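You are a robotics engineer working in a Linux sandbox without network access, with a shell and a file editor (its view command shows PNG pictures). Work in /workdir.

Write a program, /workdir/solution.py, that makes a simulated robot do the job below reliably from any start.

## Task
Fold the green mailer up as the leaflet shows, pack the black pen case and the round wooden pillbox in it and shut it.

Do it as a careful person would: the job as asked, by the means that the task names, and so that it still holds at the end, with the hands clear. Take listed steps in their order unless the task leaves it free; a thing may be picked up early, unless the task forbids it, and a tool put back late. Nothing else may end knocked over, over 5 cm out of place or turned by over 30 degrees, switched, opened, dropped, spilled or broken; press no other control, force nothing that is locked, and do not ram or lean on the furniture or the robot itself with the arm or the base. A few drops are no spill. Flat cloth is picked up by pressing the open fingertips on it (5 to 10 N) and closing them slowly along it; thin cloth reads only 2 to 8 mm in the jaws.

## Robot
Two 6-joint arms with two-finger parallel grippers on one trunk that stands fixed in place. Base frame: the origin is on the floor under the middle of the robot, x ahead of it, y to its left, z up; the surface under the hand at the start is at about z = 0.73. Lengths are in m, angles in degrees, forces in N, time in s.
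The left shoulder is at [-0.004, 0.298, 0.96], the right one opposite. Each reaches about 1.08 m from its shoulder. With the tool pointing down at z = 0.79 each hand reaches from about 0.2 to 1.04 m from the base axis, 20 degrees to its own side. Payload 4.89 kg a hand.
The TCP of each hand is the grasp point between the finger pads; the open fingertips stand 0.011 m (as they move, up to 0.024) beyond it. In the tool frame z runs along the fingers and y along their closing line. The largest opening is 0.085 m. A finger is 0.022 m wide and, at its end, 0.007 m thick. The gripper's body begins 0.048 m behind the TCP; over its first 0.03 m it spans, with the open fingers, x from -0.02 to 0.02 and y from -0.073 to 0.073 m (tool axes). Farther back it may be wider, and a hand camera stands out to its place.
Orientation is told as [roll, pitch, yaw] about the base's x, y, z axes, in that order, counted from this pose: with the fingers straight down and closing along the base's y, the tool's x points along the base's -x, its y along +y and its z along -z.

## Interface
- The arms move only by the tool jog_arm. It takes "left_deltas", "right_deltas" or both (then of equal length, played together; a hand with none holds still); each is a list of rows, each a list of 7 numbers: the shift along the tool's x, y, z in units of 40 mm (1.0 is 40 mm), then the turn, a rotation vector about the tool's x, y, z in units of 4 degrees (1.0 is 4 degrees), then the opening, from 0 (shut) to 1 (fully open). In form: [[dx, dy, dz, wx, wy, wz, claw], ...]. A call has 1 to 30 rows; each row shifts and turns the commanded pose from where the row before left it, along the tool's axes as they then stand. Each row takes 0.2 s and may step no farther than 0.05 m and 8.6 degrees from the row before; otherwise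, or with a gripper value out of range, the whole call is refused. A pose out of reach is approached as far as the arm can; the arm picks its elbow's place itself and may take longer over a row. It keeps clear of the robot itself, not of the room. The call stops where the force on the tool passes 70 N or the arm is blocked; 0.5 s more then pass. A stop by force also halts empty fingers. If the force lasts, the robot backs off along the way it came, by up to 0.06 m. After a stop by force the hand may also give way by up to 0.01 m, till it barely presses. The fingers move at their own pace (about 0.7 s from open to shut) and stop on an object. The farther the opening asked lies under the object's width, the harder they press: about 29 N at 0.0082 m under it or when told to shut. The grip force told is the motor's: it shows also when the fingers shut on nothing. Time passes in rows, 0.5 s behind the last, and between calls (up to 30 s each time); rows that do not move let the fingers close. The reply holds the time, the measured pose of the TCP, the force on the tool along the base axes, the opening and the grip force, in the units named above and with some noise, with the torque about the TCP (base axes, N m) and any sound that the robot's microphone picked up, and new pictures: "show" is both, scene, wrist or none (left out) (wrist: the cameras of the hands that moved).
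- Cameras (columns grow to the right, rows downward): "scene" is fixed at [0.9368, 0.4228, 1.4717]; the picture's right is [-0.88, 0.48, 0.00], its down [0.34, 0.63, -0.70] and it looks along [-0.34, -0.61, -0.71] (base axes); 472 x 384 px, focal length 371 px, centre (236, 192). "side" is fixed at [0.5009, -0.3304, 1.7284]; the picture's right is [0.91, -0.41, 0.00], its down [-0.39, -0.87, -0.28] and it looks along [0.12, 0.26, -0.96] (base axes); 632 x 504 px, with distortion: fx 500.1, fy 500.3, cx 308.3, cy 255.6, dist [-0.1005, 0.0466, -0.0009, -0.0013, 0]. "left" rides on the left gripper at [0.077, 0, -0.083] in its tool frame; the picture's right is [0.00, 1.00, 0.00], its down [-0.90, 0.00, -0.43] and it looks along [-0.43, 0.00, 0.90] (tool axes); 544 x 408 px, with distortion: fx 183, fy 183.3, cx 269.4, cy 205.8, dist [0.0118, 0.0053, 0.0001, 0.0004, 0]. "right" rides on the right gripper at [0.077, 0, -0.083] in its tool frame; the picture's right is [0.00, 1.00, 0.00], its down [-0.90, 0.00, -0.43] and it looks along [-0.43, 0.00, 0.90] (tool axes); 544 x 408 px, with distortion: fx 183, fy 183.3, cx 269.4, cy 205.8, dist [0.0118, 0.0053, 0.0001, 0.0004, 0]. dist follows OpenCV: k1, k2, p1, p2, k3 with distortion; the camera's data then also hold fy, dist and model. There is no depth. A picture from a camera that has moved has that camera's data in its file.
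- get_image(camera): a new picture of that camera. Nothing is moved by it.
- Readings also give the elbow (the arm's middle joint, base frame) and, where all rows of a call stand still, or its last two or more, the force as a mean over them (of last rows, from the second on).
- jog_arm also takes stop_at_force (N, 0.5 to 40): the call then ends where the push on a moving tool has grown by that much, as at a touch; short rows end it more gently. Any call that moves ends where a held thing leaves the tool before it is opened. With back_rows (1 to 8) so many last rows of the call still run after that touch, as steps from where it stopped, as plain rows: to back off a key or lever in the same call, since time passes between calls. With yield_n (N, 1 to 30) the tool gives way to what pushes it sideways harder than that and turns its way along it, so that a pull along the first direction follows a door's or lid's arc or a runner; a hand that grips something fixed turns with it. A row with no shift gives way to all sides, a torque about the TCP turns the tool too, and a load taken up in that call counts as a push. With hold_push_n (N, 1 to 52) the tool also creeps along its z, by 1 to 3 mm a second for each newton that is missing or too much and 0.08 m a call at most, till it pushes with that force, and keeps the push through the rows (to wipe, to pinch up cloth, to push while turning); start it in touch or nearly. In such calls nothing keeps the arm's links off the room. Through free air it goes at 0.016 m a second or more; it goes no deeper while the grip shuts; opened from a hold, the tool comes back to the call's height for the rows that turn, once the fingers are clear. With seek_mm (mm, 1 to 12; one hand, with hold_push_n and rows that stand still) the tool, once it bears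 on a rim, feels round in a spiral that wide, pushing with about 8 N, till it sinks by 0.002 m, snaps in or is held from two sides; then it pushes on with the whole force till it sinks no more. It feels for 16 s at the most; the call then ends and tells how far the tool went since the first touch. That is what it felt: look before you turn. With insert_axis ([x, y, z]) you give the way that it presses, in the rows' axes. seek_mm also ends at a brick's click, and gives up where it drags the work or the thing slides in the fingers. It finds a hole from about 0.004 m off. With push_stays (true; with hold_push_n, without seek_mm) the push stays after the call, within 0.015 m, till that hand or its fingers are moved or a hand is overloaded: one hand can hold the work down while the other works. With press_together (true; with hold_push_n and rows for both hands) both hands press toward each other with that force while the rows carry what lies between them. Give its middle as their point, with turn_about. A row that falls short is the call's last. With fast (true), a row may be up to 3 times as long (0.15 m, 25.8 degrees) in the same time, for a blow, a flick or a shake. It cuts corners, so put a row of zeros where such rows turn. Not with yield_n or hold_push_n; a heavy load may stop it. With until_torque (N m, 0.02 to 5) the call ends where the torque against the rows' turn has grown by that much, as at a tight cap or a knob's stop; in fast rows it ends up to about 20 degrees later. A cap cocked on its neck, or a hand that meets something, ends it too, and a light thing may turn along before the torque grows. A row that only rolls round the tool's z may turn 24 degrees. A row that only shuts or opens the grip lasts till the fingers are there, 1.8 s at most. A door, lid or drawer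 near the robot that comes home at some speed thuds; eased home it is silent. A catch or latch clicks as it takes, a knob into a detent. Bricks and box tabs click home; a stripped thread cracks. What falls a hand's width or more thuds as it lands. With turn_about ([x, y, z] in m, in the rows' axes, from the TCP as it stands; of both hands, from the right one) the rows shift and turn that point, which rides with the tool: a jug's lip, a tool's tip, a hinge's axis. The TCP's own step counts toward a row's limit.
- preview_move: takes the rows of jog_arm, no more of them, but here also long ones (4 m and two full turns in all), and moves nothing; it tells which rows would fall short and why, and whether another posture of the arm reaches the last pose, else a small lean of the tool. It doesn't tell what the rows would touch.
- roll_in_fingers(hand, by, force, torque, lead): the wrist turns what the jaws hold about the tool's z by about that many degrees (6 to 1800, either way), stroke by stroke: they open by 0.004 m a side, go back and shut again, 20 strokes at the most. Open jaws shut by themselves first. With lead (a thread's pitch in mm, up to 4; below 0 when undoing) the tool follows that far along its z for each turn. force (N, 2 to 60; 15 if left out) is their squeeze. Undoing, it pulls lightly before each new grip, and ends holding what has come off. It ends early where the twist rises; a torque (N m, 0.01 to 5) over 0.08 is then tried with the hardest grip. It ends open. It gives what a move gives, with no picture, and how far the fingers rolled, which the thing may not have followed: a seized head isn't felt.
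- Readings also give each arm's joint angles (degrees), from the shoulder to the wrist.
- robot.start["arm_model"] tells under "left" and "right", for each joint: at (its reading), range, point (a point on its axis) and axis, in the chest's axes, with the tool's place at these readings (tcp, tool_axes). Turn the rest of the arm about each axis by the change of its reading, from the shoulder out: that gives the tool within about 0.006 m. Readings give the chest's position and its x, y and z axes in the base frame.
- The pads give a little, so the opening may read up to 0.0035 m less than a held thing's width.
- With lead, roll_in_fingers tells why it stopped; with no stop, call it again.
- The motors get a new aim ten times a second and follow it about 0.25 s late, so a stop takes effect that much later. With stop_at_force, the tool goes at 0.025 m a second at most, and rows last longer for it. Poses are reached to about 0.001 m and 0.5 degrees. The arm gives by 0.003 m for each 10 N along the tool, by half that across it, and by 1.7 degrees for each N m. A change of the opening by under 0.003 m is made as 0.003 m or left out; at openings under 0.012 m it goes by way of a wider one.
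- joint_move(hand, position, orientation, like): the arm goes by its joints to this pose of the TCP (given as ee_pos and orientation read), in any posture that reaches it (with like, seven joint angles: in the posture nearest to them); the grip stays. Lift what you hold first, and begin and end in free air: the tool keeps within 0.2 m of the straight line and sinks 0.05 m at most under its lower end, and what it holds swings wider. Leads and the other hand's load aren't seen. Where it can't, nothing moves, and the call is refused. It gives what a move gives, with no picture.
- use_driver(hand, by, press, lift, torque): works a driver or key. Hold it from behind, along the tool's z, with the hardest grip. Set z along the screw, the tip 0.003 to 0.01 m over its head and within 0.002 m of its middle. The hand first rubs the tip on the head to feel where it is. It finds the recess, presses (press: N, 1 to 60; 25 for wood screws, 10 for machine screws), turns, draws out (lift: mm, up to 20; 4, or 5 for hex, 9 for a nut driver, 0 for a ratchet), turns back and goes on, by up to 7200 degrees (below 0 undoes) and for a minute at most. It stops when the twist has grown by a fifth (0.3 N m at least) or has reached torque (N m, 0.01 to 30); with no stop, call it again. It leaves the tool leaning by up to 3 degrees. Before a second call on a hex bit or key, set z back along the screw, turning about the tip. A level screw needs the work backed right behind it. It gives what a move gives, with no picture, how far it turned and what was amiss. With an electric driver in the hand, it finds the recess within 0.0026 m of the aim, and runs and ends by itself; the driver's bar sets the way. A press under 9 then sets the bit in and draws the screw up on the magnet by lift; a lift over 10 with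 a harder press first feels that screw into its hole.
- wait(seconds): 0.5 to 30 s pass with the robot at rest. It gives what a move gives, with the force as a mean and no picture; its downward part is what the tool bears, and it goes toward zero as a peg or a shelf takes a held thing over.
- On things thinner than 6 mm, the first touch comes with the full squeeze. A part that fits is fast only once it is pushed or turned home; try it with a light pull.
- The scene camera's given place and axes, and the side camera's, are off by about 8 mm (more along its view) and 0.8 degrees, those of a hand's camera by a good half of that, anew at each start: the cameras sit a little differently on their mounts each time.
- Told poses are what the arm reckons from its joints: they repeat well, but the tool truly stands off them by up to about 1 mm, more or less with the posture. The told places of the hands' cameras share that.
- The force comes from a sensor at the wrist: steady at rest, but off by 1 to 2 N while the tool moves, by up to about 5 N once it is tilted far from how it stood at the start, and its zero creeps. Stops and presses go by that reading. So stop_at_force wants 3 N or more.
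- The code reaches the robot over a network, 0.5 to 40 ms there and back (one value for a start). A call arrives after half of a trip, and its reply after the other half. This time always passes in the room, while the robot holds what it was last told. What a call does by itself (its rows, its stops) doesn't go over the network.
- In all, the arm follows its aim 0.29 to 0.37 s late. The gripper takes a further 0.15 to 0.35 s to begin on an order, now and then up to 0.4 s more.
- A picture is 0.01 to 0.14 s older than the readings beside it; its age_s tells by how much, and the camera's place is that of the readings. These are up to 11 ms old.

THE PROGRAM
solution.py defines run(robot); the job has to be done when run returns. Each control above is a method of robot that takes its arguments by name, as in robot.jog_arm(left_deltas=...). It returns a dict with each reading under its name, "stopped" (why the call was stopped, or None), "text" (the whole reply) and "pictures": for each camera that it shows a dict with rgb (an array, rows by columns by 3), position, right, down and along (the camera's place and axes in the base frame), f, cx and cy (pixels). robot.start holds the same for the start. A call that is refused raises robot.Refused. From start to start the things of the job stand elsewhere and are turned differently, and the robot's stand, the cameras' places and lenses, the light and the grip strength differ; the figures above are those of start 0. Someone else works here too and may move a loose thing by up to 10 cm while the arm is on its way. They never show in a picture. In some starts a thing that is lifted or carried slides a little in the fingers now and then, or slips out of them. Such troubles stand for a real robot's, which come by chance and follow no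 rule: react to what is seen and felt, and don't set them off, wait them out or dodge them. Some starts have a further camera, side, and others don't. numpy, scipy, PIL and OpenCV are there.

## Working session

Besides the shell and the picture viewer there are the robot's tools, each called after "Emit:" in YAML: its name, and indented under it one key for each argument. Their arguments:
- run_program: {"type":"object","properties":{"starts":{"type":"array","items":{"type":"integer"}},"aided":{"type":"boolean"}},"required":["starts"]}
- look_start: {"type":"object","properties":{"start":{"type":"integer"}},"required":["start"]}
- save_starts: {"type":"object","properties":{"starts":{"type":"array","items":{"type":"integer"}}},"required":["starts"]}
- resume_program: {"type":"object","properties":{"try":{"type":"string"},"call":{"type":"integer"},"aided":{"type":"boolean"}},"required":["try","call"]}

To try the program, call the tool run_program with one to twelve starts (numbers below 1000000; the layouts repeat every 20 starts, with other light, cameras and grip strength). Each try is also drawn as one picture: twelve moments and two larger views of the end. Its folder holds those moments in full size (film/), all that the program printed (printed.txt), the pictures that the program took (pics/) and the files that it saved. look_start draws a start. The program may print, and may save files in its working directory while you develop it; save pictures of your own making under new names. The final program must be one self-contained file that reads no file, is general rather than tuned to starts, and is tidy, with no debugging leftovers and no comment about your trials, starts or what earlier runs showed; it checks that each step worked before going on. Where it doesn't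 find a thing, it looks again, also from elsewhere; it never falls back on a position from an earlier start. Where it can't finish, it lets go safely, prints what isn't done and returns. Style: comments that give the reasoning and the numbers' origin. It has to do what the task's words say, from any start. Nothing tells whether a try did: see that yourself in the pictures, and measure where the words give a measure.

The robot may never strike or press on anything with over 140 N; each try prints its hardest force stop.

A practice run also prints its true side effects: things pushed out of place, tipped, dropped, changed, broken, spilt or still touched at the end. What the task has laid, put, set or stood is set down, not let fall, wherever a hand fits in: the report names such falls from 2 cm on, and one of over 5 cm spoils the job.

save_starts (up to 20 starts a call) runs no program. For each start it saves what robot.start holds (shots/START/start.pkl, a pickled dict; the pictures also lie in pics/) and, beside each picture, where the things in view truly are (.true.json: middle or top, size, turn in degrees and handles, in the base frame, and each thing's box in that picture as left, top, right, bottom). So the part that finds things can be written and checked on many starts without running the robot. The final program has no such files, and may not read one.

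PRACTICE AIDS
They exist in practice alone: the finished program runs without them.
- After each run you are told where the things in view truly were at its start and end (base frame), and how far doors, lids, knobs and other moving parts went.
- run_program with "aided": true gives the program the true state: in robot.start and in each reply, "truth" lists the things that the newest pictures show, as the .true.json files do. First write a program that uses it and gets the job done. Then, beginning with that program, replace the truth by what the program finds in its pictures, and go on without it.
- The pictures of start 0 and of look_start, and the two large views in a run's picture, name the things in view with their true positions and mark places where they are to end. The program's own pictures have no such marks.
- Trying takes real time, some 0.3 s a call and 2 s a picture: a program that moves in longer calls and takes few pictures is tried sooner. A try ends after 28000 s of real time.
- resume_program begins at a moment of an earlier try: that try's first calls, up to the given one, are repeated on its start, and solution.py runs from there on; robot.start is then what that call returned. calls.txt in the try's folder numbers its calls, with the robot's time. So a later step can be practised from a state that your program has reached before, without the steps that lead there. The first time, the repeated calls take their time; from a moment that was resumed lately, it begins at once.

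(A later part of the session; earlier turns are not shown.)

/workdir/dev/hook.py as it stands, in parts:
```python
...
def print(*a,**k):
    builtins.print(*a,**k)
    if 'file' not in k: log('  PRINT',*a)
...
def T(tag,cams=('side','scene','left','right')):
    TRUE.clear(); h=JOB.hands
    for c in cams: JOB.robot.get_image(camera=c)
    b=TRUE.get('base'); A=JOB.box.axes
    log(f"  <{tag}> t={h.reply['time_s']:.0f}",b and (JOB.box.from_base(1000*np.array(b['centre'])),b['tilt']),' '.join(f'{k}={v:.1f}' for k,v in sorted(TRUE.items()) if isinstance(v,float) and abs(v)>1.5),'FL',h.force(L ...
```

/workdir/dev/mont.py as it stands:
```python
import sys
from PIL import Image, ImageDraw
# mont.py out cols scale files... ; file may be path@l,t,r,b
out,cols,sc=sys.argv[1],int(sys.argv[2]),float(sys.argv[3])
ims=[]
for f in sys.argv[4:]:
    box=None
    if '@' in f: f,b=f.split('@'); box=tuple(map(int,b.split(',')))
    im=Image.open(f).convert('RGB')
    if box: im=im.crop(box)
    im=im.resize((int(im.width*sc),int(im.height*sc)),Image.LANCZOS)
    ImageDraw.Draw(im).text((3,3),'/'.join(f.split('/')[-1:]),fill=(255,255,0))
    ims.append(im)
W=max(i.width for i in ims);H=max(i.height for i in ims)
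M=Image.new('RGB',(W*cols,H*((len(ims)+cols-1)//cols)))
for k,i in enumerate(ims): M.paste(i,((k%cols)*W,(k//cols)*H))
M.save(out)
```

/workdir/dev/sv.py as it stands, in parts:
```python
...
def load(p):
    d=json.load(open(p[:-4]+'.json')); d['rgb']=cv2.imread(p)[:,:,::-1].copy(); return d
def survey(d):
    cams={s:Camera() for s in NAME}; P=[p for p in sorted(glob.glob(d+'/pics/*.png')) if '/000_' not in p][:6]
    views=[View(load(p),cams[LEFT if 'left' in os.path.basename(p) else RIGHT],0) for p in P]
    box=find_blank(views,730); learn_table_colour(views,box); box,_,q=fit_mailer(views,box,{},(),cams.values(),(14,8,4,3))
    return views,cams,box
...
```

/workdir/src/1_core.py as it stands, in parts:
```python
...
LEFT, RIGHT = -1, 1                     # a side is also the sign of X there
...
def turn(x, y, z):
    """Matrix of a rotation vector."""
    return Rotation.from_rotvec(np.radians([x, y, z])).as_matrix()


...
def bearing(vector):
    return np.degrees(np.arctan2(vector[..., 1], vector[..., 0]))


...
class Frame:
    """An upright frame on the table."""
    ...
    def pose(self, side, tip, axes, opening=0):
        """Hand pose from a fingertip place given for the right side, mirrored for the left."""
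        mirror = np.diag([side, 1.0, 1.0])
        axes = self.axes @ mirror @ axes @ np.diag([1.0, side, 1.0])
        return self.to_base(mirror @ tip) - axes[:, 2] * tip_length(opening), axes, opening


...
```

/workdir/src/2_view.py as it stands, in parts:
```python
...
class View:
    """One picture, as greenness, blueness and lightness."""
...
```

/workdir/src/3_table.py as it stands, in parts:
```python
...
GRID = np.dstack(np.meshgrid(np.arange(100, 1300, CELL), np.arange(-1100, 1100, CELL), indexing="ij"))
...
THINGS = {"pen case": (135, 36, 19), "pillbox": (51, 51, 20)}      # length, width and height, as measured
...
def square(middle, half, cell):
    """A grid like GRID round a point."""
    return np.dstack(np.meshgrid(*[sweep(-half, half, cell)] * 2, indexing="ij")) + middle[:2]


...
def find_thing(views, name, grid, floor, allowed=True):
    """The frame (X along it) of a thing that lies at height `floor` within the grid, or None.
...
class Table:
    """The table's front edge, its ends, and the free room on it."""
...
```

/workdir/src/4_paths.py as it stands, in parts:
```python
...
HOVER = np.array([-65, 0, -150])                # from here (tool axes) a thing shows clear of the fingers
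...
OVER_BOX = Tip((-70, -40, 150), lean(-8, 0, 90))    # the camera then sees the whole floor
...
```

```bash
cd /workdir && sed -n 1240,1620p solution.py
```

```text
        self.go(side, *ROUND_LID, *BACK_UP)
        self.go(side, *BACK_OVER, step=25)
        self.hands.wait(12)
        self.go(side, *BACK_OVER[-2::-1], *BACK_UP[:-4:-1], step=25)
        self.go(side, BACK_UP[-3].shifted(z=60), OFF_LID)
        self.go(-side, hold.shifted(z=6), hold.shifted(z=120))

    # ---- holding and moving the box by its front wall

    @contextlib.contextmanager
    def holding(self, side):
        """This hand holds the box while the other one works."""
        grip = wall_hold(self.folds["front wall"])
        self.go(side, BESIDE.opened(36))
        self.pinch(side, grip)
        self.check_unmoved(-side)
        yield grip
        self.home(-side)
        self.go(side, grip, *[grip.opened(30)] * 3, grip.opened(30).drawn_back(70), BESIDE)

    @contextlib.contextmanager
    def steadying(self, side):
        """The same by a finger on a finished side wall, which leaves the box's opening free."""
        self.go(side, BESIDE, HOLD_RIM.shifted(30, 0, 60))
        self.press(side, HOLD_RIM, 8)
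        self.check_unmoved(-side)
        yield
        self.go(side, HOLD_RIM.shifted(z=10), BESIDE)

    def make_room(self, work, room=0):
        """Slides the box, if need be, to where the arms reach the paths in `work` ({side: path})."""
        table, here = self.table, self.table.frame.from_base(self.box.origin)
        others = table.places(here[0] + sweep(-330, 330, 15), sweep(100, 250, 15), sweep(-105, 105, 15))
        places = np.vstack([self.box.place, others])
        slack = np.min([table.reach(places, side, path) for side, path in work.items()], 0)
        gap = table.gap(places, footprint(self.folds))
        support = table.inside(placed(places, CORNERS["base"])).min(-1)
        shift = np.linalg.norm(places[:, :2] - self.box.origin[:2], axis=1)
        change = np.hypot(shift, 2 * wrap(places[:, 2] - self.box.yaw))
        # Margins that are only welcome cost 1 or 2 a mm, those that are needed 10.
        cost = lack(slack, 40) + 10 * lack(slack, 8) + 2 * lack(gap, room + 10) + 10 * lack(support, 20)
        best = np.argmin(cost + 0.1 * change + 25 * (change > 0))
        if best == 0:
            return
        route = table.route(self.box, self.box.moved_to(places[best]), self.folds)
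        side = max(NAME, key=lambda side: table.reach(route, side, [wall_hold(self.folds["front wall"])]).min())
        with self.holding(side) as grip:
            self.station(self.box.moved_to(route[-1]), ASIDE, [-side])
            self.hands.move({side: [self.box.moved_to(place).pose(side, *grip) for place in route]})
            self.box = self.box.moved_to(route[-1])
        self.review()

    # ---- ears, side walls, wings and flap

    def swing_in(self, side, legs):
        """The finger dwells between the legs, with the card folded right back, so that the crease sets."""
        self.go(side, *legs[0])
        for leg in legs[1:]:
            self.hands.wait(2)
            self.go(side, *leg)

    def fold_ears(self, side):
        self.make_room({side: sum(ear_legs(*map(self.folds.get, ENDS)), []), -side: [wall_hold(88)]})
        with self.holding(-side):
            self.swing_in(side, ear_legs(*map(self.folds.get, ENDS)))

    def lift_side(self, side, grip):
        """Tipping the box lifts the flat side wall far enough for a finger to get under its edge."""
        under = UNDER_SIDE
        self.go(-side, *(tipped(grip, angle) for angle in (8, 15, 22)))
        self.go(side, Tip((200, -40, 130), under.axes), under.shifted(32, 0, 70), under.shifted(32, 0, -3),
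                under.shifted(z=-3), side_lift(20, -32), side_lift(25, -32))
        self.go(-side, tipped(grip, 15), tipped(grip, 8), grip, grip.shifted(z=-3))
        self.go(side, *(side_lift(angle, np.interp(angle, [25, 70], [-32, -8])) for angle in sweep(33, 97, 8)))
        self.hands.wait(3)
        self.go(side, *map(side_lift, sweep(88, 40, 12)), side_lift(35).shifted(z=90))

    def roll_side(self, side):
        """The wall rests at about 55 degrees. The open hand rights it and rolls the inner wall in."""
        raising = [side_lift(angle, opening=62) for angle in sweep(40, 88, 12)]
        self.go(side, raising[0].shifted(15, 0, 80), raising[0].shifted(15), *raising)
        self.go(side, *ROLL, step=12)
        self.hands.clicks = 0
        for _ in range(5):
            self.go(side, *DEEP_PINCH)
            # Outer wall, ear and inner wall are 9 mm thick.
            if 7.5 < self.hands.opening(side) < 11.5 and self.lock_side(side):
                return
        raise Failed("the inner wall's tabs have not clicked home")

    def lock_side(self, side):
        """The pinch brings the tabs over their slots but binds the wall; eased, it lets the palm
        drive them in. The two take turns while the push grows by 2.4 N a mm, to 60 N at most."""
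        self.go(side, *[astride(19, 14)] * 2, astride(6, 14), step=4)
        for z in (6, 0, -6, -9, -11, -13, -13, -14, -14):
            locked = self.hands.clicks >= 2             # one more turn, with 35 N at least, then seats them
            self.go(side, *[astride(z)] * 4, *[astride(z, 14)] * 3, step=4)
            if locked and z <= -6:
                break
        self.go(side, astride(15, 14), *[astride(15, 30)] * 2, astride(40, 30))
        return self.hands.clicks >= 2

    def fold_side(self, side):
        """Raises the outer wall and rolls the inner one over the ears, till its tabs are in their slots."""
        outer, top, inner = (f"{NAME[side]} {name}" for name in ("outer wall", "wall top", "inner wall"))
        if side in self.locked:
            return
        # Folding its ears presses the back wall outward, and a crease stays where it is pushed.
        righting = RIGHTING if self.folds["back wall"] < 83 else []
        self.make_room({side: [*righting, UNDER_SIDE.shifted(32), *ROLL, *DEEP_PINCH],
                        -side: [tipped(wall_hold(88), angle) for angle in (0, 22)]}, 20)
        with self.holding(-side) as grip:
            if righting:
                self.go(side, *righting)
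                self.home(side)
            if self.folds.get(outer, 0) < 45:
                self.lift_side(side, grip)
            self.go(-side, grip.shifted(z=-3))
            self.roll_side(side)
            # The ears that it has caught now hold the front and back walls upright.
            self.locked.add(side)
            self.folds.update({outer: 90, top: 90, inner: 90, **dict.fromkeys(ENDS, 88)})
            self.go(side, astride(90, 30), Tip((170, -8, 130), HOME.axes))

    def fold_wing(self, side):
        self.make_room({side: sum(WING_LEGS, []), -side: [wall_hold(88)]})
        with self.holding(-side) as grip:
            self.go(-side, grip.shifted(z=-3))
            self.swing_in(side, WING_LEGS)
            self.go(side, BESIDE)

    def abler_side(self, path):
        """The right arm, unless only the left reaches the path well."""
        return max((RIGHT, LEFT), key=lambda side: min(self.table.reach(self.box.place, side, path), 40))

    def fold_flap(self):
        """Bent to 105 degrees, the flap rests at about 57: enough for the lid's shutting to do the rest."""
        bending = [*map(flap_bend, sweep(self.folds.get("flap", 0) / 105, 1, 0.08))]
        side = self.abler_side(bending)
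        self.make_room({side: [bending[0].drawn_back(70), *bending], -side: [wall_hold(88)]})
        with self.holding(-side) as grip:
            self.go(-side, grip.shifted(z=-3))
            self.go(side, Tip((130, 50, 270), lean(10, 0, 90), 70))
            self.pinch(side, bending[0], "flap", 70)
            self.go(side, *bending)
            self.hands.wait(3)
            eased = flap_bend(0.57).opened(40)
            self.go(side, *map(flap_bend, sweep(0.92, 0.57, 0.08)), *[eased] * 3, eased.drawn_back(70))

    # ---- packing

    def box_too_far(self, side, axes):
        return self.table.slack(side, self.box.to_base((0, 0, 120)), axes[:, 2]) < 15

    def plan_grip(self, name, thing):
        """The hand, its axes at the thing and its axes in the box, for a grip across the thing's width."""
        if name == "pen case":
            choices = thing.yaw + np.array([0, 180]), (0, 180), (0, 7, -7, 14, -14), (0, 10, -10)
        else:                           # with the jaws along X, the hand can lean only away from the lid
            choices = range(0, 360, 15), [90], (0, 7, 14), [0]
        options = []
        for side, yaw, spin, tilt, cant in itertools.product((RIGHT, LEFT), *choices):
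            # Leaning keeps the wrist off a wall. A tilt leaves the pads flat on the thing; a cant does not.
            axes = turn(0, 0, yaw) @ turn(cant, -tilt, 0) @ DOWN
            stowed = self.box.axes @ turn(0, 0, spin) @ turn(0, -tilt, 0) @ DOWN
            slack = self.table.slack(side, thing.origin + np.outer((30, 150), UP), axes[:, 2]).min()
            # Within 125 degrees of the arm's direction, no short way round crosses the last joint's stop.
            first, last = (wrap(bearing(-hand[:, 0]) - bearing(place - shoulder(side)))
                           for hand, place in ((axes, thing.origin), (stowed, self.box.origin)))
            # The thing may lie close to a wall, or to the box if it has been moved or dropped.
            corners = thing.origin + 20 * UP + np.vstack([HAND, HAND + HOVER]) @ axes.T
            gap = min(box_gap(self.box.from_base(corners)), self.table.from_ends(corners).min() - 10)
            cost = 10 * (lack(slack, 15) + lack(125, max(abs(first), abs(last))) + lack(150, abs(first - last)))
            cost += 30 * lack(gap, 10) + abs(tilt) + 5 * abs(cant) + 0.1 * abs(first - last)
            cost += 20 * (side * self.box.from_base(thing.origin)[0] < 0) + 80 * self.box_too_far(side, stowed)
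            options.append((cost, len(options), side, axes, stowed))
        return min(options)[2:]

    def guesses(self, name):
        """Where the thing was last seen, then where it shows from one place after another."""
        yield self.things[name]
        for x, y in ((190, 60), (350, 150), (350, -50), (500, 100)):
            self.rise()
            self.station(Frame(*self.box.origin, self.table.frame.yaw), Tip((x, y, 280), lean(0, 0)))
            for view in self.views():
                yield find_thing([view], name, GRID, self.box.origin[2], self.table.top)

    def hover(self, name, thing):
        """Takes a hand to where it sees the thing and can come straight down on it. Gives the grip."""
        _, width, height = THINGS[name]
        side, axes, stowed = self.plan_grip(name, thing)
        self.rise()
        if self.box_too_far(side, stowed):
            self.review()
            self.make_room({side: INTO_BOX}, 60)
            side, axes, stowed = self.plan_grip(name, thing)
        idle = self.box.pose(-side, *ASIDE)
        if side * self.box.from_base(thing.origin)[0] < -100:       # the other arm has to reach past it
            idle[0][:2] = (idle[0][:2] + shoulder(-side)[:2]) / 2
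        self.hands.move({-side: [self.reachable(-side, idle)]})
        pose = self.reachable(side, (thing.origin + height * UP + axes @ HOVER, axes, width + 30))
        # Turning by way of the last joint's middle never crosses its stop.
        midway = (pose[0] + self.hands.aim[side][0]) / 2
        neutral = midway, turn(0, 0, bearing(midway - shoulder(side))) @ DOWN, width + 30
        self.hands.move({side: [self.aloft(side, neutral), self.aloft(side, pose), pose]})
        return side, axes, stowed

    def over_thing(self, name):
        """Measures the thing from close by, following it if it has been moved. Gives its frame and the grip."""
        for thing in filter(None, self.guesses(name)):
            for _ in range(3):
                side, axes, stowed = self.hover(name, thing)
                guess, grid = thing, square(thing.origin, 180, 1.5)
                on_table = self.table.inside(level(grid, 0)) > 0
                thing = find_thing(self.views([side]), name, grid, guess.origin[2], on_table)
                if not thing:
                    break
                # The grip was planned with 15 mm of slack, so it serves for a thing that near the guess.
                turned = wrap(2 * (thing.yaw - guess.yaw)) / 2
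                if np.linalg.norm(thing.origin - guess.origin) < 15 and abs(turned) < 10:
                    return thing, side, turn(0, 0, turned) @ axes, stowed
        raise Failed(f"the {name} was not found")

    def fetch(self, name):
        """Takes the thing from the table and sets it down in the box."""
        width = THINGS[name][1]
        thing, side, axes, stowed = self.over_thing(name)
        self.things[name] = thing

        def at(origin, axes, up, opening=width - SQUEEZE):
            """Holds the thing `up` above the table, with the fingertips 6 mm over its underside."""
            return origin + (up + 6) * UP - tip_length(width) * axes[:, 2], axes, opening

        def boxed(x, y, up, opening=width - SQUEEZE):
            return at(self.box.to_base((x, y, 0)), stowed, up, opening)

        def move(*poses, **options):
            return self.hands.move({side: poses}, **options)

        def carry(*poses, **options):
            free = move(*poses, carrying=True, **options)
            if abs(self.hands.opening(side) - width) > SQUEEZE / 2:
                raise Failed(f"the {name} is not between the fingers")
            return free

        def release():
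            tcp, axes, _ = self.hands.aim[side]
            move(*[(tcp, axes, width + 8)] * 3, (tcp + 30 * UP, axes, width + 8))

        move(at(thing.origin, axes, 25, width + 30))
        if not move(at(thing.origin, axes, 0, width + 30), stop_at_force=6):
            raise Failed(f"the fingers have missed the {name}")
        carry(*[at(thing.origin, axes, 0)] * 4)
        self.things[name] = None
        # It travels low as far as the box's side, and crosses the wall in front of the wing.
        x, y, _ = self.box.from_base(thing.origin)
        gate = math.copysign(200 if y > -100 else min(abs(x), 200), x)
        clear = self.box.to_base((math.copysign(max(abs(x), abs(gate)), x), y, 0))
        way = [at(thing.origin, axes, 30), at(clear, axes, 30), boxed(gate, min(y, -45), 35),
               boxed(gate, min(y, -45), 88), boxed(0, -45, 88), boxed(0, SET_DOWN[name], 83)]
        carry(*way)
        touched = not carry(boxed(0, SET_DOWN[name], 20), step=25, stop_at_force=4)
        if touched or carry(boxed(0, SET_DOWN[name], -8), step=4, stop_at_force=4):
            # It has shifted in the fingers and caught on a wall: back it goes, to be taken anew.
            carry(*way[::-1])
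            carry(at(thing.origin, axes, -8), step=4, stop_at_force=4)
            release()
            self.things[name] = thing
            raise Failed(f"the {name} did not come down on the box's floor")
        release()
        move(boxed(0, -25, 88, width + 8))
        self.go(side, OFF_BOX)

    def push_back(self, x, y):
        """The hand has no room beside the lid, so a finger pushes the pen case to the back wall."""
        side = self.abler_side([shove(0, 0, 90)])
        x, start = side * x, max(y - 35, -42)
        self.make_room({side: [shove(x, start, 90), shove(x, 6, 11)], -side: [HOLD_RIM]})
        with self.steadying(-side):
            self.go(side, OFF_BOX, shove(x, start, 90), shove(x, start, 30))
            if not self.go(side, shove(x, start, 11), stop_at_force=4):
                raise Failed("there is no room for a finger in front of the pen case")
            self.go(side, shove(x, 0, 11), shove(x, 6, 11), step=8)
            self.go(side, shove(x, -10, 11), shove(x, -30, 95), OFF_BOX)

    def in_box(self, name):
        """The thing's X, Y and turn in the box, or None. Ends with both hands overlooking the box."""
        self.review()
        side, grid = self.abler_side([OVER_BOX]), square(self.box.origin, 150, 1.5)
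        self.station(self.box, ASIDE, [-side])
        self.go(side, OFF_BOX, OVER_BOX)
        within = (abs(self.box.from_base(level(grid, 0))[..., :2]) < (70, 45)).all(-1)
        thing = find_thing(self.views([side]), name, grid, self.box.origin[2] + BOARD, within)
        self.go(side, OFF_BOX)
        self.home()
        return thing and (*self.box.from_base(thing.origin)[:2], wrap(2 * (thing.yaw - self.box.yaw)) / 2)

    def pack(self, name):
        """Fetches the thing, unless it has slipped into the box, and sees that it lies in its place."""
        if self.things[name] or not self.in_box(name):
            self.fetch(name)
        for _ in range(3):
            place = self.in_box(name)
            if not place:
                raise Failed(f"the {name} is not in the box")
            x, y, turned = place
            # The pillbox needs the room up to Y = 7, the wings and the flap 5 mm along their walls.
            if (abs(x) < 50 and y > -25) if name == "pillbox" else (y - 25 * abs(sin(turned)) > 27):
                return
            if name == "pillbox":
                break
            self.push_back(x, y)
        raise Failed(f"the {name} lies where it is in the way")

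    # ---- shutting

    def shut(self):
        """The lid has no catch: the flap holds it shut from behind the front wall."""
        side = self.abler_side(TUCK)
        self.make_room({side: TUCK + SHUT, -side: [HOLD_RIM]})
        with self.steadying(-side):
            self.go(side, *ONTO_LID)
            self.go(side, *TUCK, step=15)
            self.go(side, *SHUT, step=5)
            self.hands.wait(3)
            self.go(side, SHUT[-1].shifted(z=18), SHUT[-1].shifted(z=100))

    # ---- the order of work

    def steps(self):
        """(what, how, {crease: the range of angles in which it has to rest afterwards})."""
        def each(what, action, creases, others, sides=(RIGHT, LEFT)):
            return [(what.format(NAME[side]), functools.partial(action, side),
                     {**{f"{NAME[side]} {name}": angles for name, angles in creases.items()}, **others})
                    for side in sides]

        # An ear or wing that rests more than 12 degrees short would catch on the wall that it has to pass.
        return [("find the mailer", self.survey, {}),
                ("fold up the front and back walls", self.fold_ends, {**ENDS, "back wall": (72, 98)}),
                *each("fold in the {} ears", self.fold_ears, {"front ear": (78, 104), "back ear": (78, 104)}, ENDS),
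                *each("roll in the {} wall", self.fold_side, {"outer wall": (80, 100)}, {}, (LEFT, RIGHT)),
                *each("fold the {} wing", self.fold_wing, {"wing": (78, 100)}, {"lid": (-15, 15)}),
                ("fold the flap", self.fold_flap, OPEN_LID),
                *((f"pack the {name}", functools.partial(self.pack, name), {}) for name in THINGS),
                ("shut the lid", self.shut, {"lid": (84, FOLDED), "flap": (75, FOLDED)})]

    def attempt(self, action, creases):
        """Does a step and checks its creases. After trouble the hands let go, look and begin anew."""
        for tries_left in (2, 1, 0):
            try:
                action()
                if creases:
                    self.folds.update({name: np.mean(angles) for name, angles in creases.items()})
                    self.review(*creases)
                for name, (least, most) in creases.items():
                    if not least <= self.folds[name] <= most:
                        raise Failed(f"the {name} rests at {self.folds[name]:.0f} degrees")
                return
            except Failed as trouble:
                self.let_go()
                if not tries_left:
                    raise
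                print(f"Trying again: {trouble}.")
                if self.table:
                    self.review(*creases)


def run(robot):
    """Does the steps in their order, and says which are left undone."""
    job = Job(robot)
    steps = job.steps()
    for number, (_, action, creases) in enumerate(steps):
        try:
            job.attempt(action, creases)
        except Failed as trouble:
            print(f"Given up: {trouble}. Not done: " + "; ".join(step[0] for step in steps[number:]) + ".")
            return
    print("The mailer is folded, packed and shut.")
```

```bash
cd /workdir && sed -n 225,351p runs/059_start413/calls.txt | cut -c1-170
```

```text
225 440.2 s jog_arm
226 442.2 s jog_arm
227 444.2 s jog_arm
228 445.5 s jog_arm
229 446.5 s wait
230 446.5 s get_image
231 447.6 s jog_arm
232 450.6 s jog_arm
233 452.1 s jog_arm
234 454.1 s jog_arm
235 455.3 s jog_arm
236 458.8 s jog_arm
237 462.3 s wait
238 464.9 s jog_arm
239 468.2 s jog_arm
240 471.8 s jog_arm
241 473.7 s jog_arm
242 474.7 s wait
243 474.7 s get_image
244 474.8 s get_image
245 476.0 s jog_arm
246 477.2 s jog_arm
247 480.1 s jog_arm
248 481.1 s wait
249 481.1 s get_image
250 485.5 s jog_arm
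251 487.1 s jog_arm
252 489.2 s jog_arm
253 493.2 s jog_arm
254 496.4 s jog_arm
255 498.2 s jog_arm
256 500.0 s jog_arm
257 501.1 s jog_arm
258 502.9 s jog_arm
259 504.8 s jog_arm
260 505.8 s wait
261 505.8 s get_image
262 505.8 s get_image
263 507.2 s jog_arm
264 510.4 s jog_arm
265 511.4 s wait
266 511.5 s get_image
267 516.3 s jog_arm
268 518.1 s jog_arm
269 519.0 s jog_arm
270 520.0 s wait
271 520.0 s get_image
272 520.1 s get_image
273 521.2 s jog_arm
274 522.2 s wait
275 522.3 s get_image
276 522.3 s get_image
277 523.6 s jog_arm
278 526.9 s jog_arm
279 527.9 s wait
280 527.9 s get_image
281 532.7 s jog_arm
282 534.5 s jog_arm
283 535.4 s jog_arm
284 536.4 s wait
285 536.4 s get_image
286 536.4 s get_image
287 537.8 s jog_arm
288 541.0 s jog_arm
289 542.0 s wait
290 542.1 s get_image
291 546.9 s jog_arm
292 548.7 s jog_arm
293 551.9 s jog_arm
294 553.1 s jog_arm
295 554.3 s jog_arm
296 555.4 s wait
297 555.4 s get_image
298 559.0 s jog_arm
299 560.4 s jog_arm
300 562.2 s jog_arm
301 564.6 s jog_arm
302 566.7 s jog_arm
303 568.5 s jog_arm
304 569.6 s wait
305 569.6 s get_image
306 569.6 s get_image
307 571.0 s jog_arm
308 574.2 s jog_arm
309 575.2 s wait
310 575.2 s get_image
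311 579.8 s jog_arm
312 581.7 s jog_arm
313 582.5 s jog_arm
314 583.6 s jog_arm
315 586.2 s jog_arm
316 587.3 s wait
317 587.3 s get_image
318 588.6 s jog_arm
319 590.2 s jog_arm
320 592.5 s jog_arm
321 595.9 s jog_arm
322 599.0 s jog_arm
323 600.9 s jog_arm
324 602.7 s jog_arm
325 603.8 s jog_arm
326 605.6 s jog_arm
327 607.4 s jog_arm
328 608.5 s wait
329 608.5 s get_image
330 608.5 s get_image
331 609.9 s jog_arm
332 613.3 s jog_arm
333 614.3 s wait
334 614.3 s get_image
335 616.4 s jog_arm
336 618.2 s jog_arm
337 621.4 s jog_arm
338 622.6 s jog_arm
339 623.9 s jog_arm
340 624.9 s wait
341 624.9 s get_image
342 629.4 s jog_arm
343 634.0 s jog_arm
344 637.6 s jog_arm
345 641.2 s wait
346 642.4 s jog_arm
347 644.4 s jog_arm
348 647.5 s jog_arm
349 648.5 s wait
350 648.5 s get_image
351 648.6 s get_image
```

```bash
cd /workdir && P=runs/059_start413/pics; python dev/mont.py /tmp/m.png 3 0.9 $P/304_right.png $P/308_right.png $P/322_right.png $P/333_right.png $P/340_right.png $P/354_right.png $P/361_right.png $P/379_right.png $P/397_right.png
```

```text
(no output)
```

View /tmp/m.png

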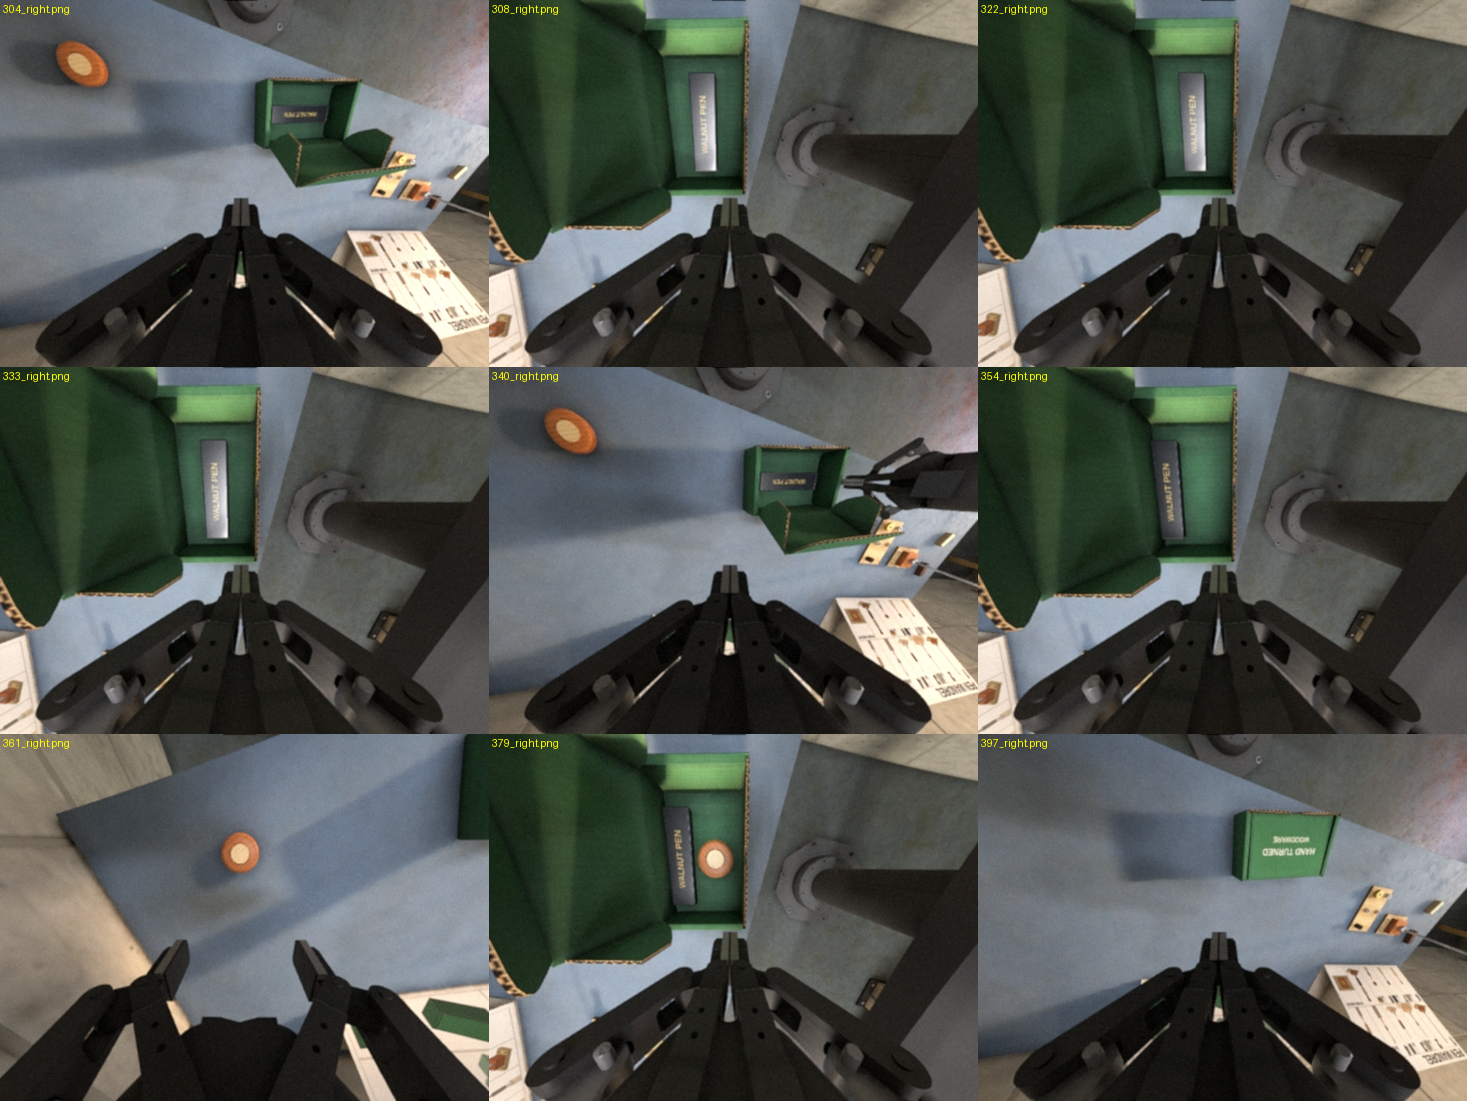

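```bash
cd /workdir && for s in 405 419; do echo == $s; ls runs/059_start$s/pics/*.png | tail -42 | xargs -n1 basename | tr '\n' ' '; echo; done; ls dev; ls runs | wc -l
```

```text
== 405
096_left.png 097_right.png 104_right.png 118_left.png 119_right.png 126_left.png 139_left.png 140_right.png 146_left.png 174_left.png 175_right.png 182_right.png 205_left.png 206_right.png 213_right.png 224_left.png 225_right.png 231_left.png 242_left.png 243_right.png 250_right.png 264_left.png 265_right.png 270_right.png 283_left.png 284_right.png 288_right.png 296_right.png 304_left.png 305_right.png 309_right.png 317_right.png 324_left.png 325_right.png 330_right.png 336_right.png 348_left.png 349_right.png 354_right.png 361_right.png 371_left.png 372_right.png 
== 419
163_left.png 164_right.png 170_left.png 183_left.png 184_right.png 191_left.png 220_left.png 221_right.png 228_left.png 235_left.png 236_right.png 243_right.png 266_left.png 267_right.png 273_right.png 284_left.png 285_right.png 291_left.png 302_left.png 303_right.png 309_right.png 324_left.png 325_right.png 330_right.png 337_left.png 338_right.png 343_right.png 349_right.png 362_left.png 363_right.png 367_right.png 374_right.png 383_left.png 384_right.png 388_right.png 395_right.png 408_left.png 409_right.png 413_right.png 420_right.png 431_left.png 432_right.png 
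b.sh
blank_mean.png
build.py
cam.py
chk.py
ck
core.py
dbg.py
dry.py
ds.py
e1.py
e2.py
e3.py
e4.py
e5.py
e6.py
e7.py
geo.py
hook.py
io_.py
lg.sh
lib0.py
lim.pkl
m.py
mc.py
model.py
mont.py
paths.py
reach.py
s1.py
s2.py
s3.py
s4.py
s5.py
s6.py
sub.py
sv.py
t1.py
t2.py
t3.py
t4.py
t5.py
t6.py
t7.py
t8.py
t9.py
v0.py
v1.py
v2.py
v3.py
v4.py
view.py
x1.py
x2.py
x3.py
x4.py
x5.py
xa.py
xb.py
111
```

```bash
cd /workdir && P=runs/059_start405/pics; Q=runs/059_start419/pics; python dev/mont.py /tmp/m.png 4 0.72 $P/309_right.png $P/317_right.png $P/325_right.png $P/330_right.png $P/336_right.png $P/349_right.png $P/354_right.png $P/372_right.png $Q/330_right.png $Q/338_right.png $Q/343_right.png $Q/349_right.png $Q/367_right.png $Q/388_right.png $Q/413_right.png $Q/432_right.png
```

```text
(no output)
```

View /tmp/m.png

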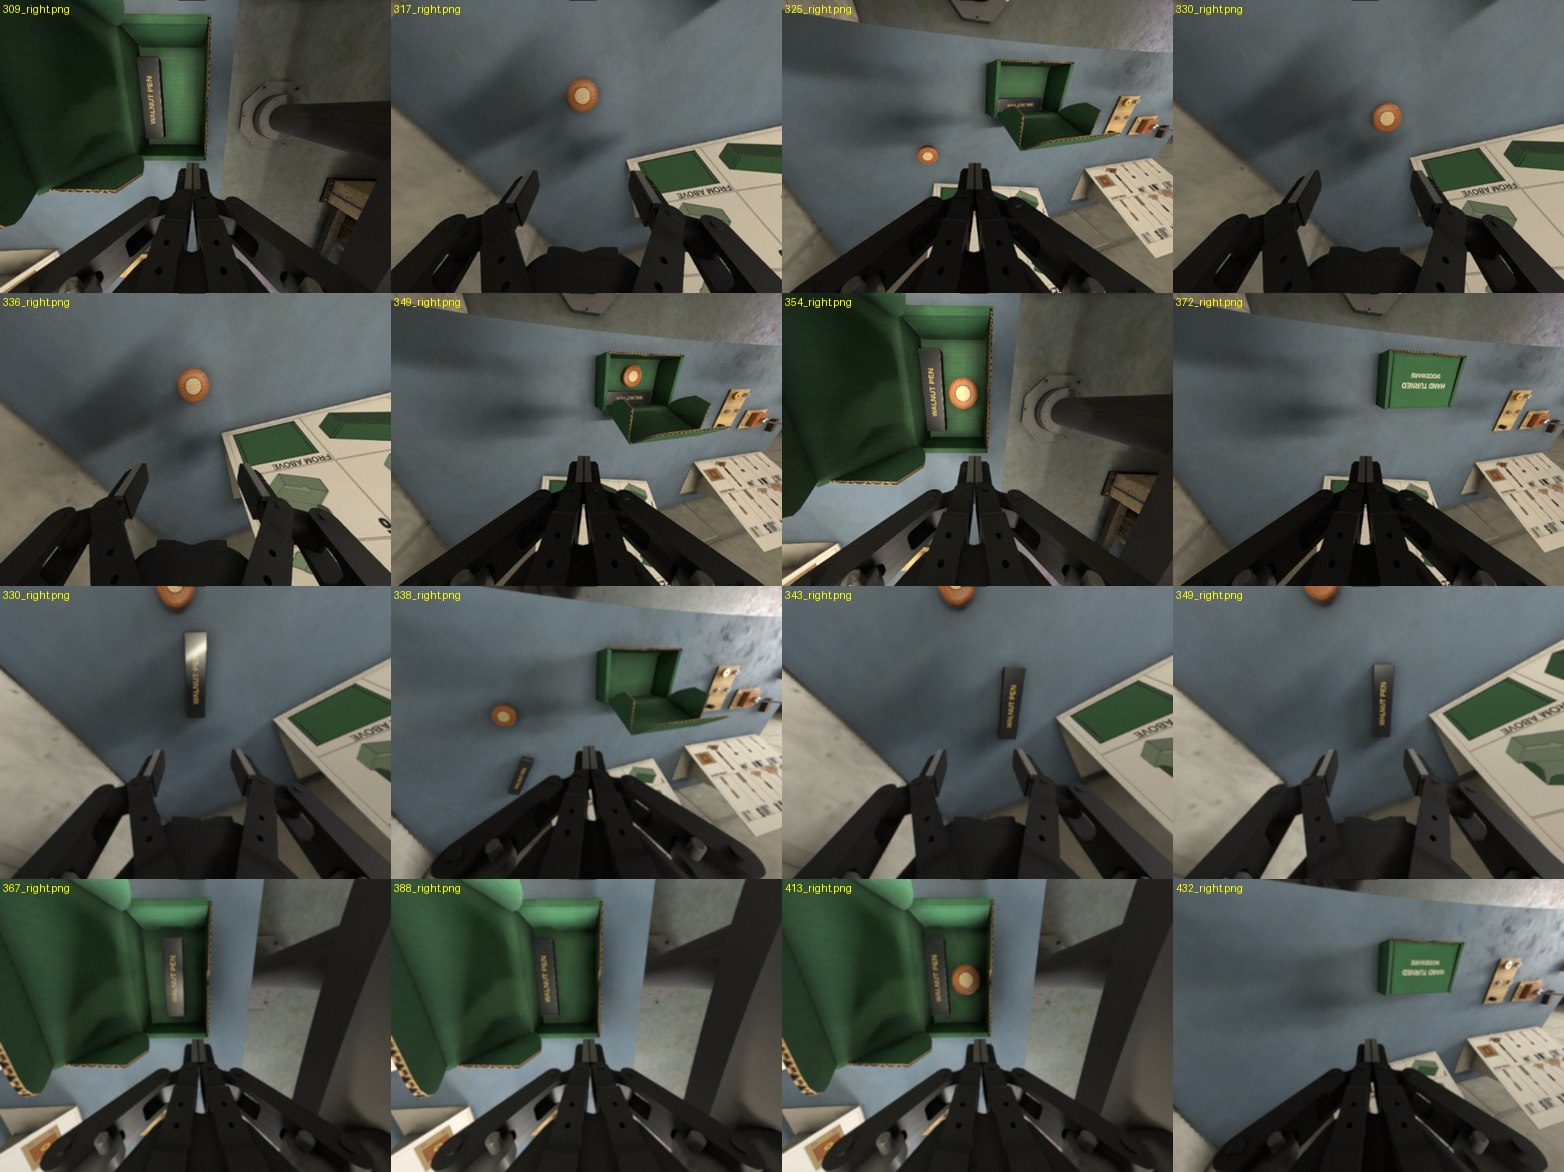

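```bash
cd /workdir && cat > /tmp/q.py <<'EOF'
import sys; sys.argv=['x']
exec(open('/workdir/dev/sv.py').read().split("if __name__")[0])
for run,name,pics in (('059_start405','pillbox',(317,330,336)),('059_start419','pen case',(330,343,349))):
    d='/workdir/runs/'+run; views,cams,box=survey(d); table=Table(views,box)
    th=find_thing(views,name,GRID,730,table.top); print(run,'survey',th.place)
    for p in pics:
        v=View(load(f'{d}/pics/{p}_right.png'),cams[RIGHT],THINGS[name][1]+30)
        t=find_thing([v],name,square(th.origin,180,1.5),730); print(p,t.place)
EOF
python /tmp/q.py; grep -n "" runs/059_start405/calls.txt | sed -n 272,292p; echo; grep -n "" runs/059_start419/calls.txt | sed -n 286,304p
```

```text
059_start405 survey [ 708. -336.    0.]
317 [ 711.  -340.5    0. ]
330 [ 765.  -328.5    0. ]
336 [ 766.5 -328.5    0. ]
059_start419 survey [ 640. -308.  152.]
330 [ 643.  -309.5  151.5]
343 [ 715.  -279.5  151.5]
349 [ 716.5 -279.5  151.5]
272:272 519.0 s jog_arm
273:273 520.0 s jog_arm
274:274 522.8 s jog_arm
275:275 523.8 s wait
276:276 523.8 s get_image
277:277 525.0 s jog_arm
278:278 526.6 s jog_arm
279:279 528.8 s jog_arm
280:280 531.2 s jog_arm
281:281 532.8 s jog_arm
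282:282 533.8 s wait
283:283 533.8 s get_image
284:284 533.8 s get_image
285:285 534.9 s jog_arm
286:286 535.9 s jog_arm
287:287 538.7 s jog_arm
288:288 539.7 s wait
289:289 539.7 s get_image
290:290 541.0 s jog_arm
291:291 541.8 s jog_arm
292:292 545.0 s jog_arm

286:286 530.0 s wait
287:287 530.1 s get_image
288:288 534.5 s jog_arm
289:289 536.1 s jog_arm
290:290 538.0 s jog_arm
291:291 540.4 s jog_arm
292:292 542.0 s jog_arm
293:293 543.0 s wait
294:294 543.1 s get_image
295:295 543.1 s get_image
296:296 544.2 s jog_arm
297:297 545.3 s jog_arm
298:298 548.5 s jog_arm
299:299 549.5 s wait
300:300 549.5 s get_image
301:301 553.8 s jog_arm
302:302 554.6 s jog_arm
303:303 557.8 s jog_arm
304:304 558.9 s wait
```

```bash
cd /workdir && ls -d runs/05[3-9]* | tr '\n' ' '; cat dev/build.py; ls src; nproc; free -g | head -2
cat > dev/close.py <<'EOF'
# collects the close-up pictures (over a thing, over the box) of saved runs, with cameras and frames
import sys; A=sys.argv[1:]; sys.argv=['x']
exec(open('/workdir/dev/sv.py').read().split("if __name__")[0])
d=A[0]; views,cams,box=survey(d); table=Table(views,box); out=[]
things={n:find_thing(views,n,GRID,730,table.top) for n in THINGS}
for p in sorted(glob.glob(d+'/pics/*.png')):
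    b=os.path.basename(p)
    if b.startswith('000') or not ('left' in b or 'right' in b): continue
    side=LEFT if 'left' in b else RIGHT; j=json.load(open(p[:-4]+'.json'))
    C=np.column_stack([j[k] for k in ('right','down','along')]); T=np.array([[0,1,0],[-0.9,0,-0.43],[-0.43,0,0.9]]).T; T/=np.linalg.norm(T,axis=0)
    R=C@T.T; tcp=1000*np.array(j['position'])-R@(77,0,-83)
    t0,a0,_=Frame(0,0,730,0).pose(side,*OVER_BOX)
    if abs(tcp[2]-t0[2])<3 and np.abs(R[2]-a0[2]).max()<0.03:
        yaw=bearing(R[:,1])-bearing(a0[:,1]); o=tcp-turn(0,0,yaw)@t0
        out.append(dict(kind='box',p=p,side=side,place=(o[0],o[1],yaw)))
    else:
        aim=tcp-R@HOVER
        if abs(aim[2]-749.5)<4:
            out.append(dict(kind='hover',p=p,side=side,aim=aim))
pickle.dump(dict(items=out,cams={s:(c.mount,c.table) for s,c in cams.items()},things={n:t and t.place for n,t in things.items()}),open('/tmp/close/'+os.path.basename(d)+'.pkl','wb'))
print(os.path.basename(d),[(o['kind'][0],os.path.basename(o['p'])[:3]) for o in out])
EOF
mkdir -p /tmp/close; ls -d /workdir/runs/05[3-9]* | OMP_NUM_THREADS=1 xargs -P 2 -n1 python dev/close.py 2>&1 | sed "s/'//g" | cut -c1-170
```

```text
runs/053_start121 runs/053_start125 runs/053_start133 runs/053_start134 runs/053_start135 runs/053_start136 runs/053_start138 runs/054_start138 runs/055_start200 runs/055_start205 runs/055_start212 runs/055_start217 runs/055_start218 runs/056_start136 runs/057_start301 runs/057_start302 runs/057_start303 runs/057_start304 runs/057_start306 runs/057_start307 runs/057_start308 runs/057_start309 runs/057_start310 runs/057_start311 runs/058_start309 runs/059_start400 runs/059_start405 runs/059_start412 runs/059_start413 runs/059_start414 runs/059_start415 runs/059_start416 runs/059_start417 runs/059_start418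 runs/059_start419 #!/usr/bin/env python
# build.py [last=N] [resume=RUN:STEP] [v=1] | final
import sys,glob,pickle,zlib,base64,ast
a=dict(x.split('=') if '=' in x else (x,1) for x in sys.argv[1:])
s=''.join(open(f).read() for f in sorted(glob.glob('/workdir/src/[0-9]_*.py')))
if 'final' not in a:
    res=None
    if 'resume' in a:
        r,i=a['resume'].split(':'); d=glob.glob(f'/workdir/runs/{r}*')[0]; n,t,st=pickle.load(open(glob.glob(d+'/**/ck.pkl',recursive=True)[0],'rb'))[int(i)]
        res=base64.b64encode(zlib.compress(pickle.dumps((int(i),st)),9)).decode()
        print(d,n,[l.strip() for l in open(d+'/calls.txt') if abs(float(l.split()[1])-t)<0.4])
    s+=open('/workdir/dev/hook.py').read()+f"\nRESUME={res!r}\nLAST={a.get('last',99)}\nVERBOSE={a.get('v',0)}\n"
    if 'extra' in a: s+=open(a['extra']).read()
ast.parse(s); open('/workdir/solution.py','w').write(s); print('built',len(s.split('\n')))
1_core.py
2_view.py
3_table.py
4_paths.py
5_job.py
2
               total        used        free      shared  buff/cache   available
Mem:               3           0           3           0           0           3
053_start121 [(h, 287), (b, 305), (b, 327), (h, 334), (b, 352)]
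053_start125 [(h, 272), (b, 290), (b, 312), (h, 319), (b, 337)]
053_start133 [(h, 290), (b, 308), (b, 329), (h, 336), (b, 354)]
053_start134 [(h, 295), (b, 313), (b, 334), (h, 342), (b, 360)]
053_start135 [(h, 282), (b, 301), (b, 322), (h, 329), (b, 347)]
053_start136 [(h, 284), (b, 302), (b, 323), (h, 330), (b, 348)]
053_start138 []
054_start138 [(h, 382), (b, 400), (b, 421), (h, 429), (b, 446)]
055_start200 [(h, 315), (b, 333), (h, 346), (b, 364), (b, 385), (h, 393), (b, 410)]
055_start205 [(h, 271), (b, 289), (b, 311), (h, 318), (b, 336)]
055_start212 [(h, 271), (b, 290), (b, 311), (h, 318), (b, 336)]
055_start217 [(h, 270), (b, 289), (b, 310), (h, 317), (b, 335)]
055_start218 [(h, 394), (b, 412), (b, 433), (h, 440), (b, 458)]
056_start136 [(h, 285), (h, 290), (h, 301), (b, 319), (b, 340), (h, 347), (h, 353), (b, 370)]
057_start301 [(h, 282), (b, 301), (b, 322), (h, 329), (b, 347)]
057_start302 [(h, 283), (b, 301), (b, 323), (h, 330), (b, 348)]
057_start303 [(h, 271), (b, 290), (b, 311), (h, 318), (b, 336)]
057_start304 [(h, 312), (b, 330), (b, 351), (h, 359), (b, 377)]
057_start306 [(h, 272), (b, 291), (b, 312), (h, 319), (b, 337)]
057_start307 [(h, 313), (b, 331), (b, 352), (h, 359), (b, 377)]
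057_start308 [(h, 270), (b, 288), (b, 310), (h, 317), (b, 335)]
057_start309 [(h, 302), (h, 313), (h, 324), (h, 340), (h, 351), (h, 362), (b, 380), (b, 401), (h, 408), (b, 426)]
057_start310 [(h, 298), (b, 316), (b, 338), (h, 345), (b, 363)]
057_start311 [(h, 282), (b, 301), (b, 322), (h, 329), (b, 347)]
058_start309 [(h, 328), (b, 346), (b, 367), (h, 374), (b, 392)]
059_start400 [(h, 329), (b, 347), (b, 368), (h, 376), (b, 394)]
059_start405 [(h, 270), (b, 288), (b, 309), (h, 317), (h, 330), (h, 336), (b, 354)]
059_start412 [(h, 271), (b, 289), (b, 310), (h, 317), (b, 335)]
059_start413 [(h, 290), (b, 308), (b, 322), (b, 333), (b, 354), (h, 361), (b, 379)]
059_start414 [(h, 299), (b, 317), (b, 338), (h, 345), (b, 363)]
059_start415 [(h, 283), (b, 301), (b, 322), (h, 330), (b, 348)]
059_start416 [(h, 279), (b, 297), (b, 318), (h, 326), (b, 344)]
059_start417 [(h, 259), (b, 277), (b, 298), (h, 306), (b, 324)]
059_start418 [(h, 403), (b, 421), (b, 442), (h, 450), (b, 467)]
059_start419 [(h, 330), (h, 343), (h, 349), (b, 367), (b, 388), (h, 395), (b, 413)]
```

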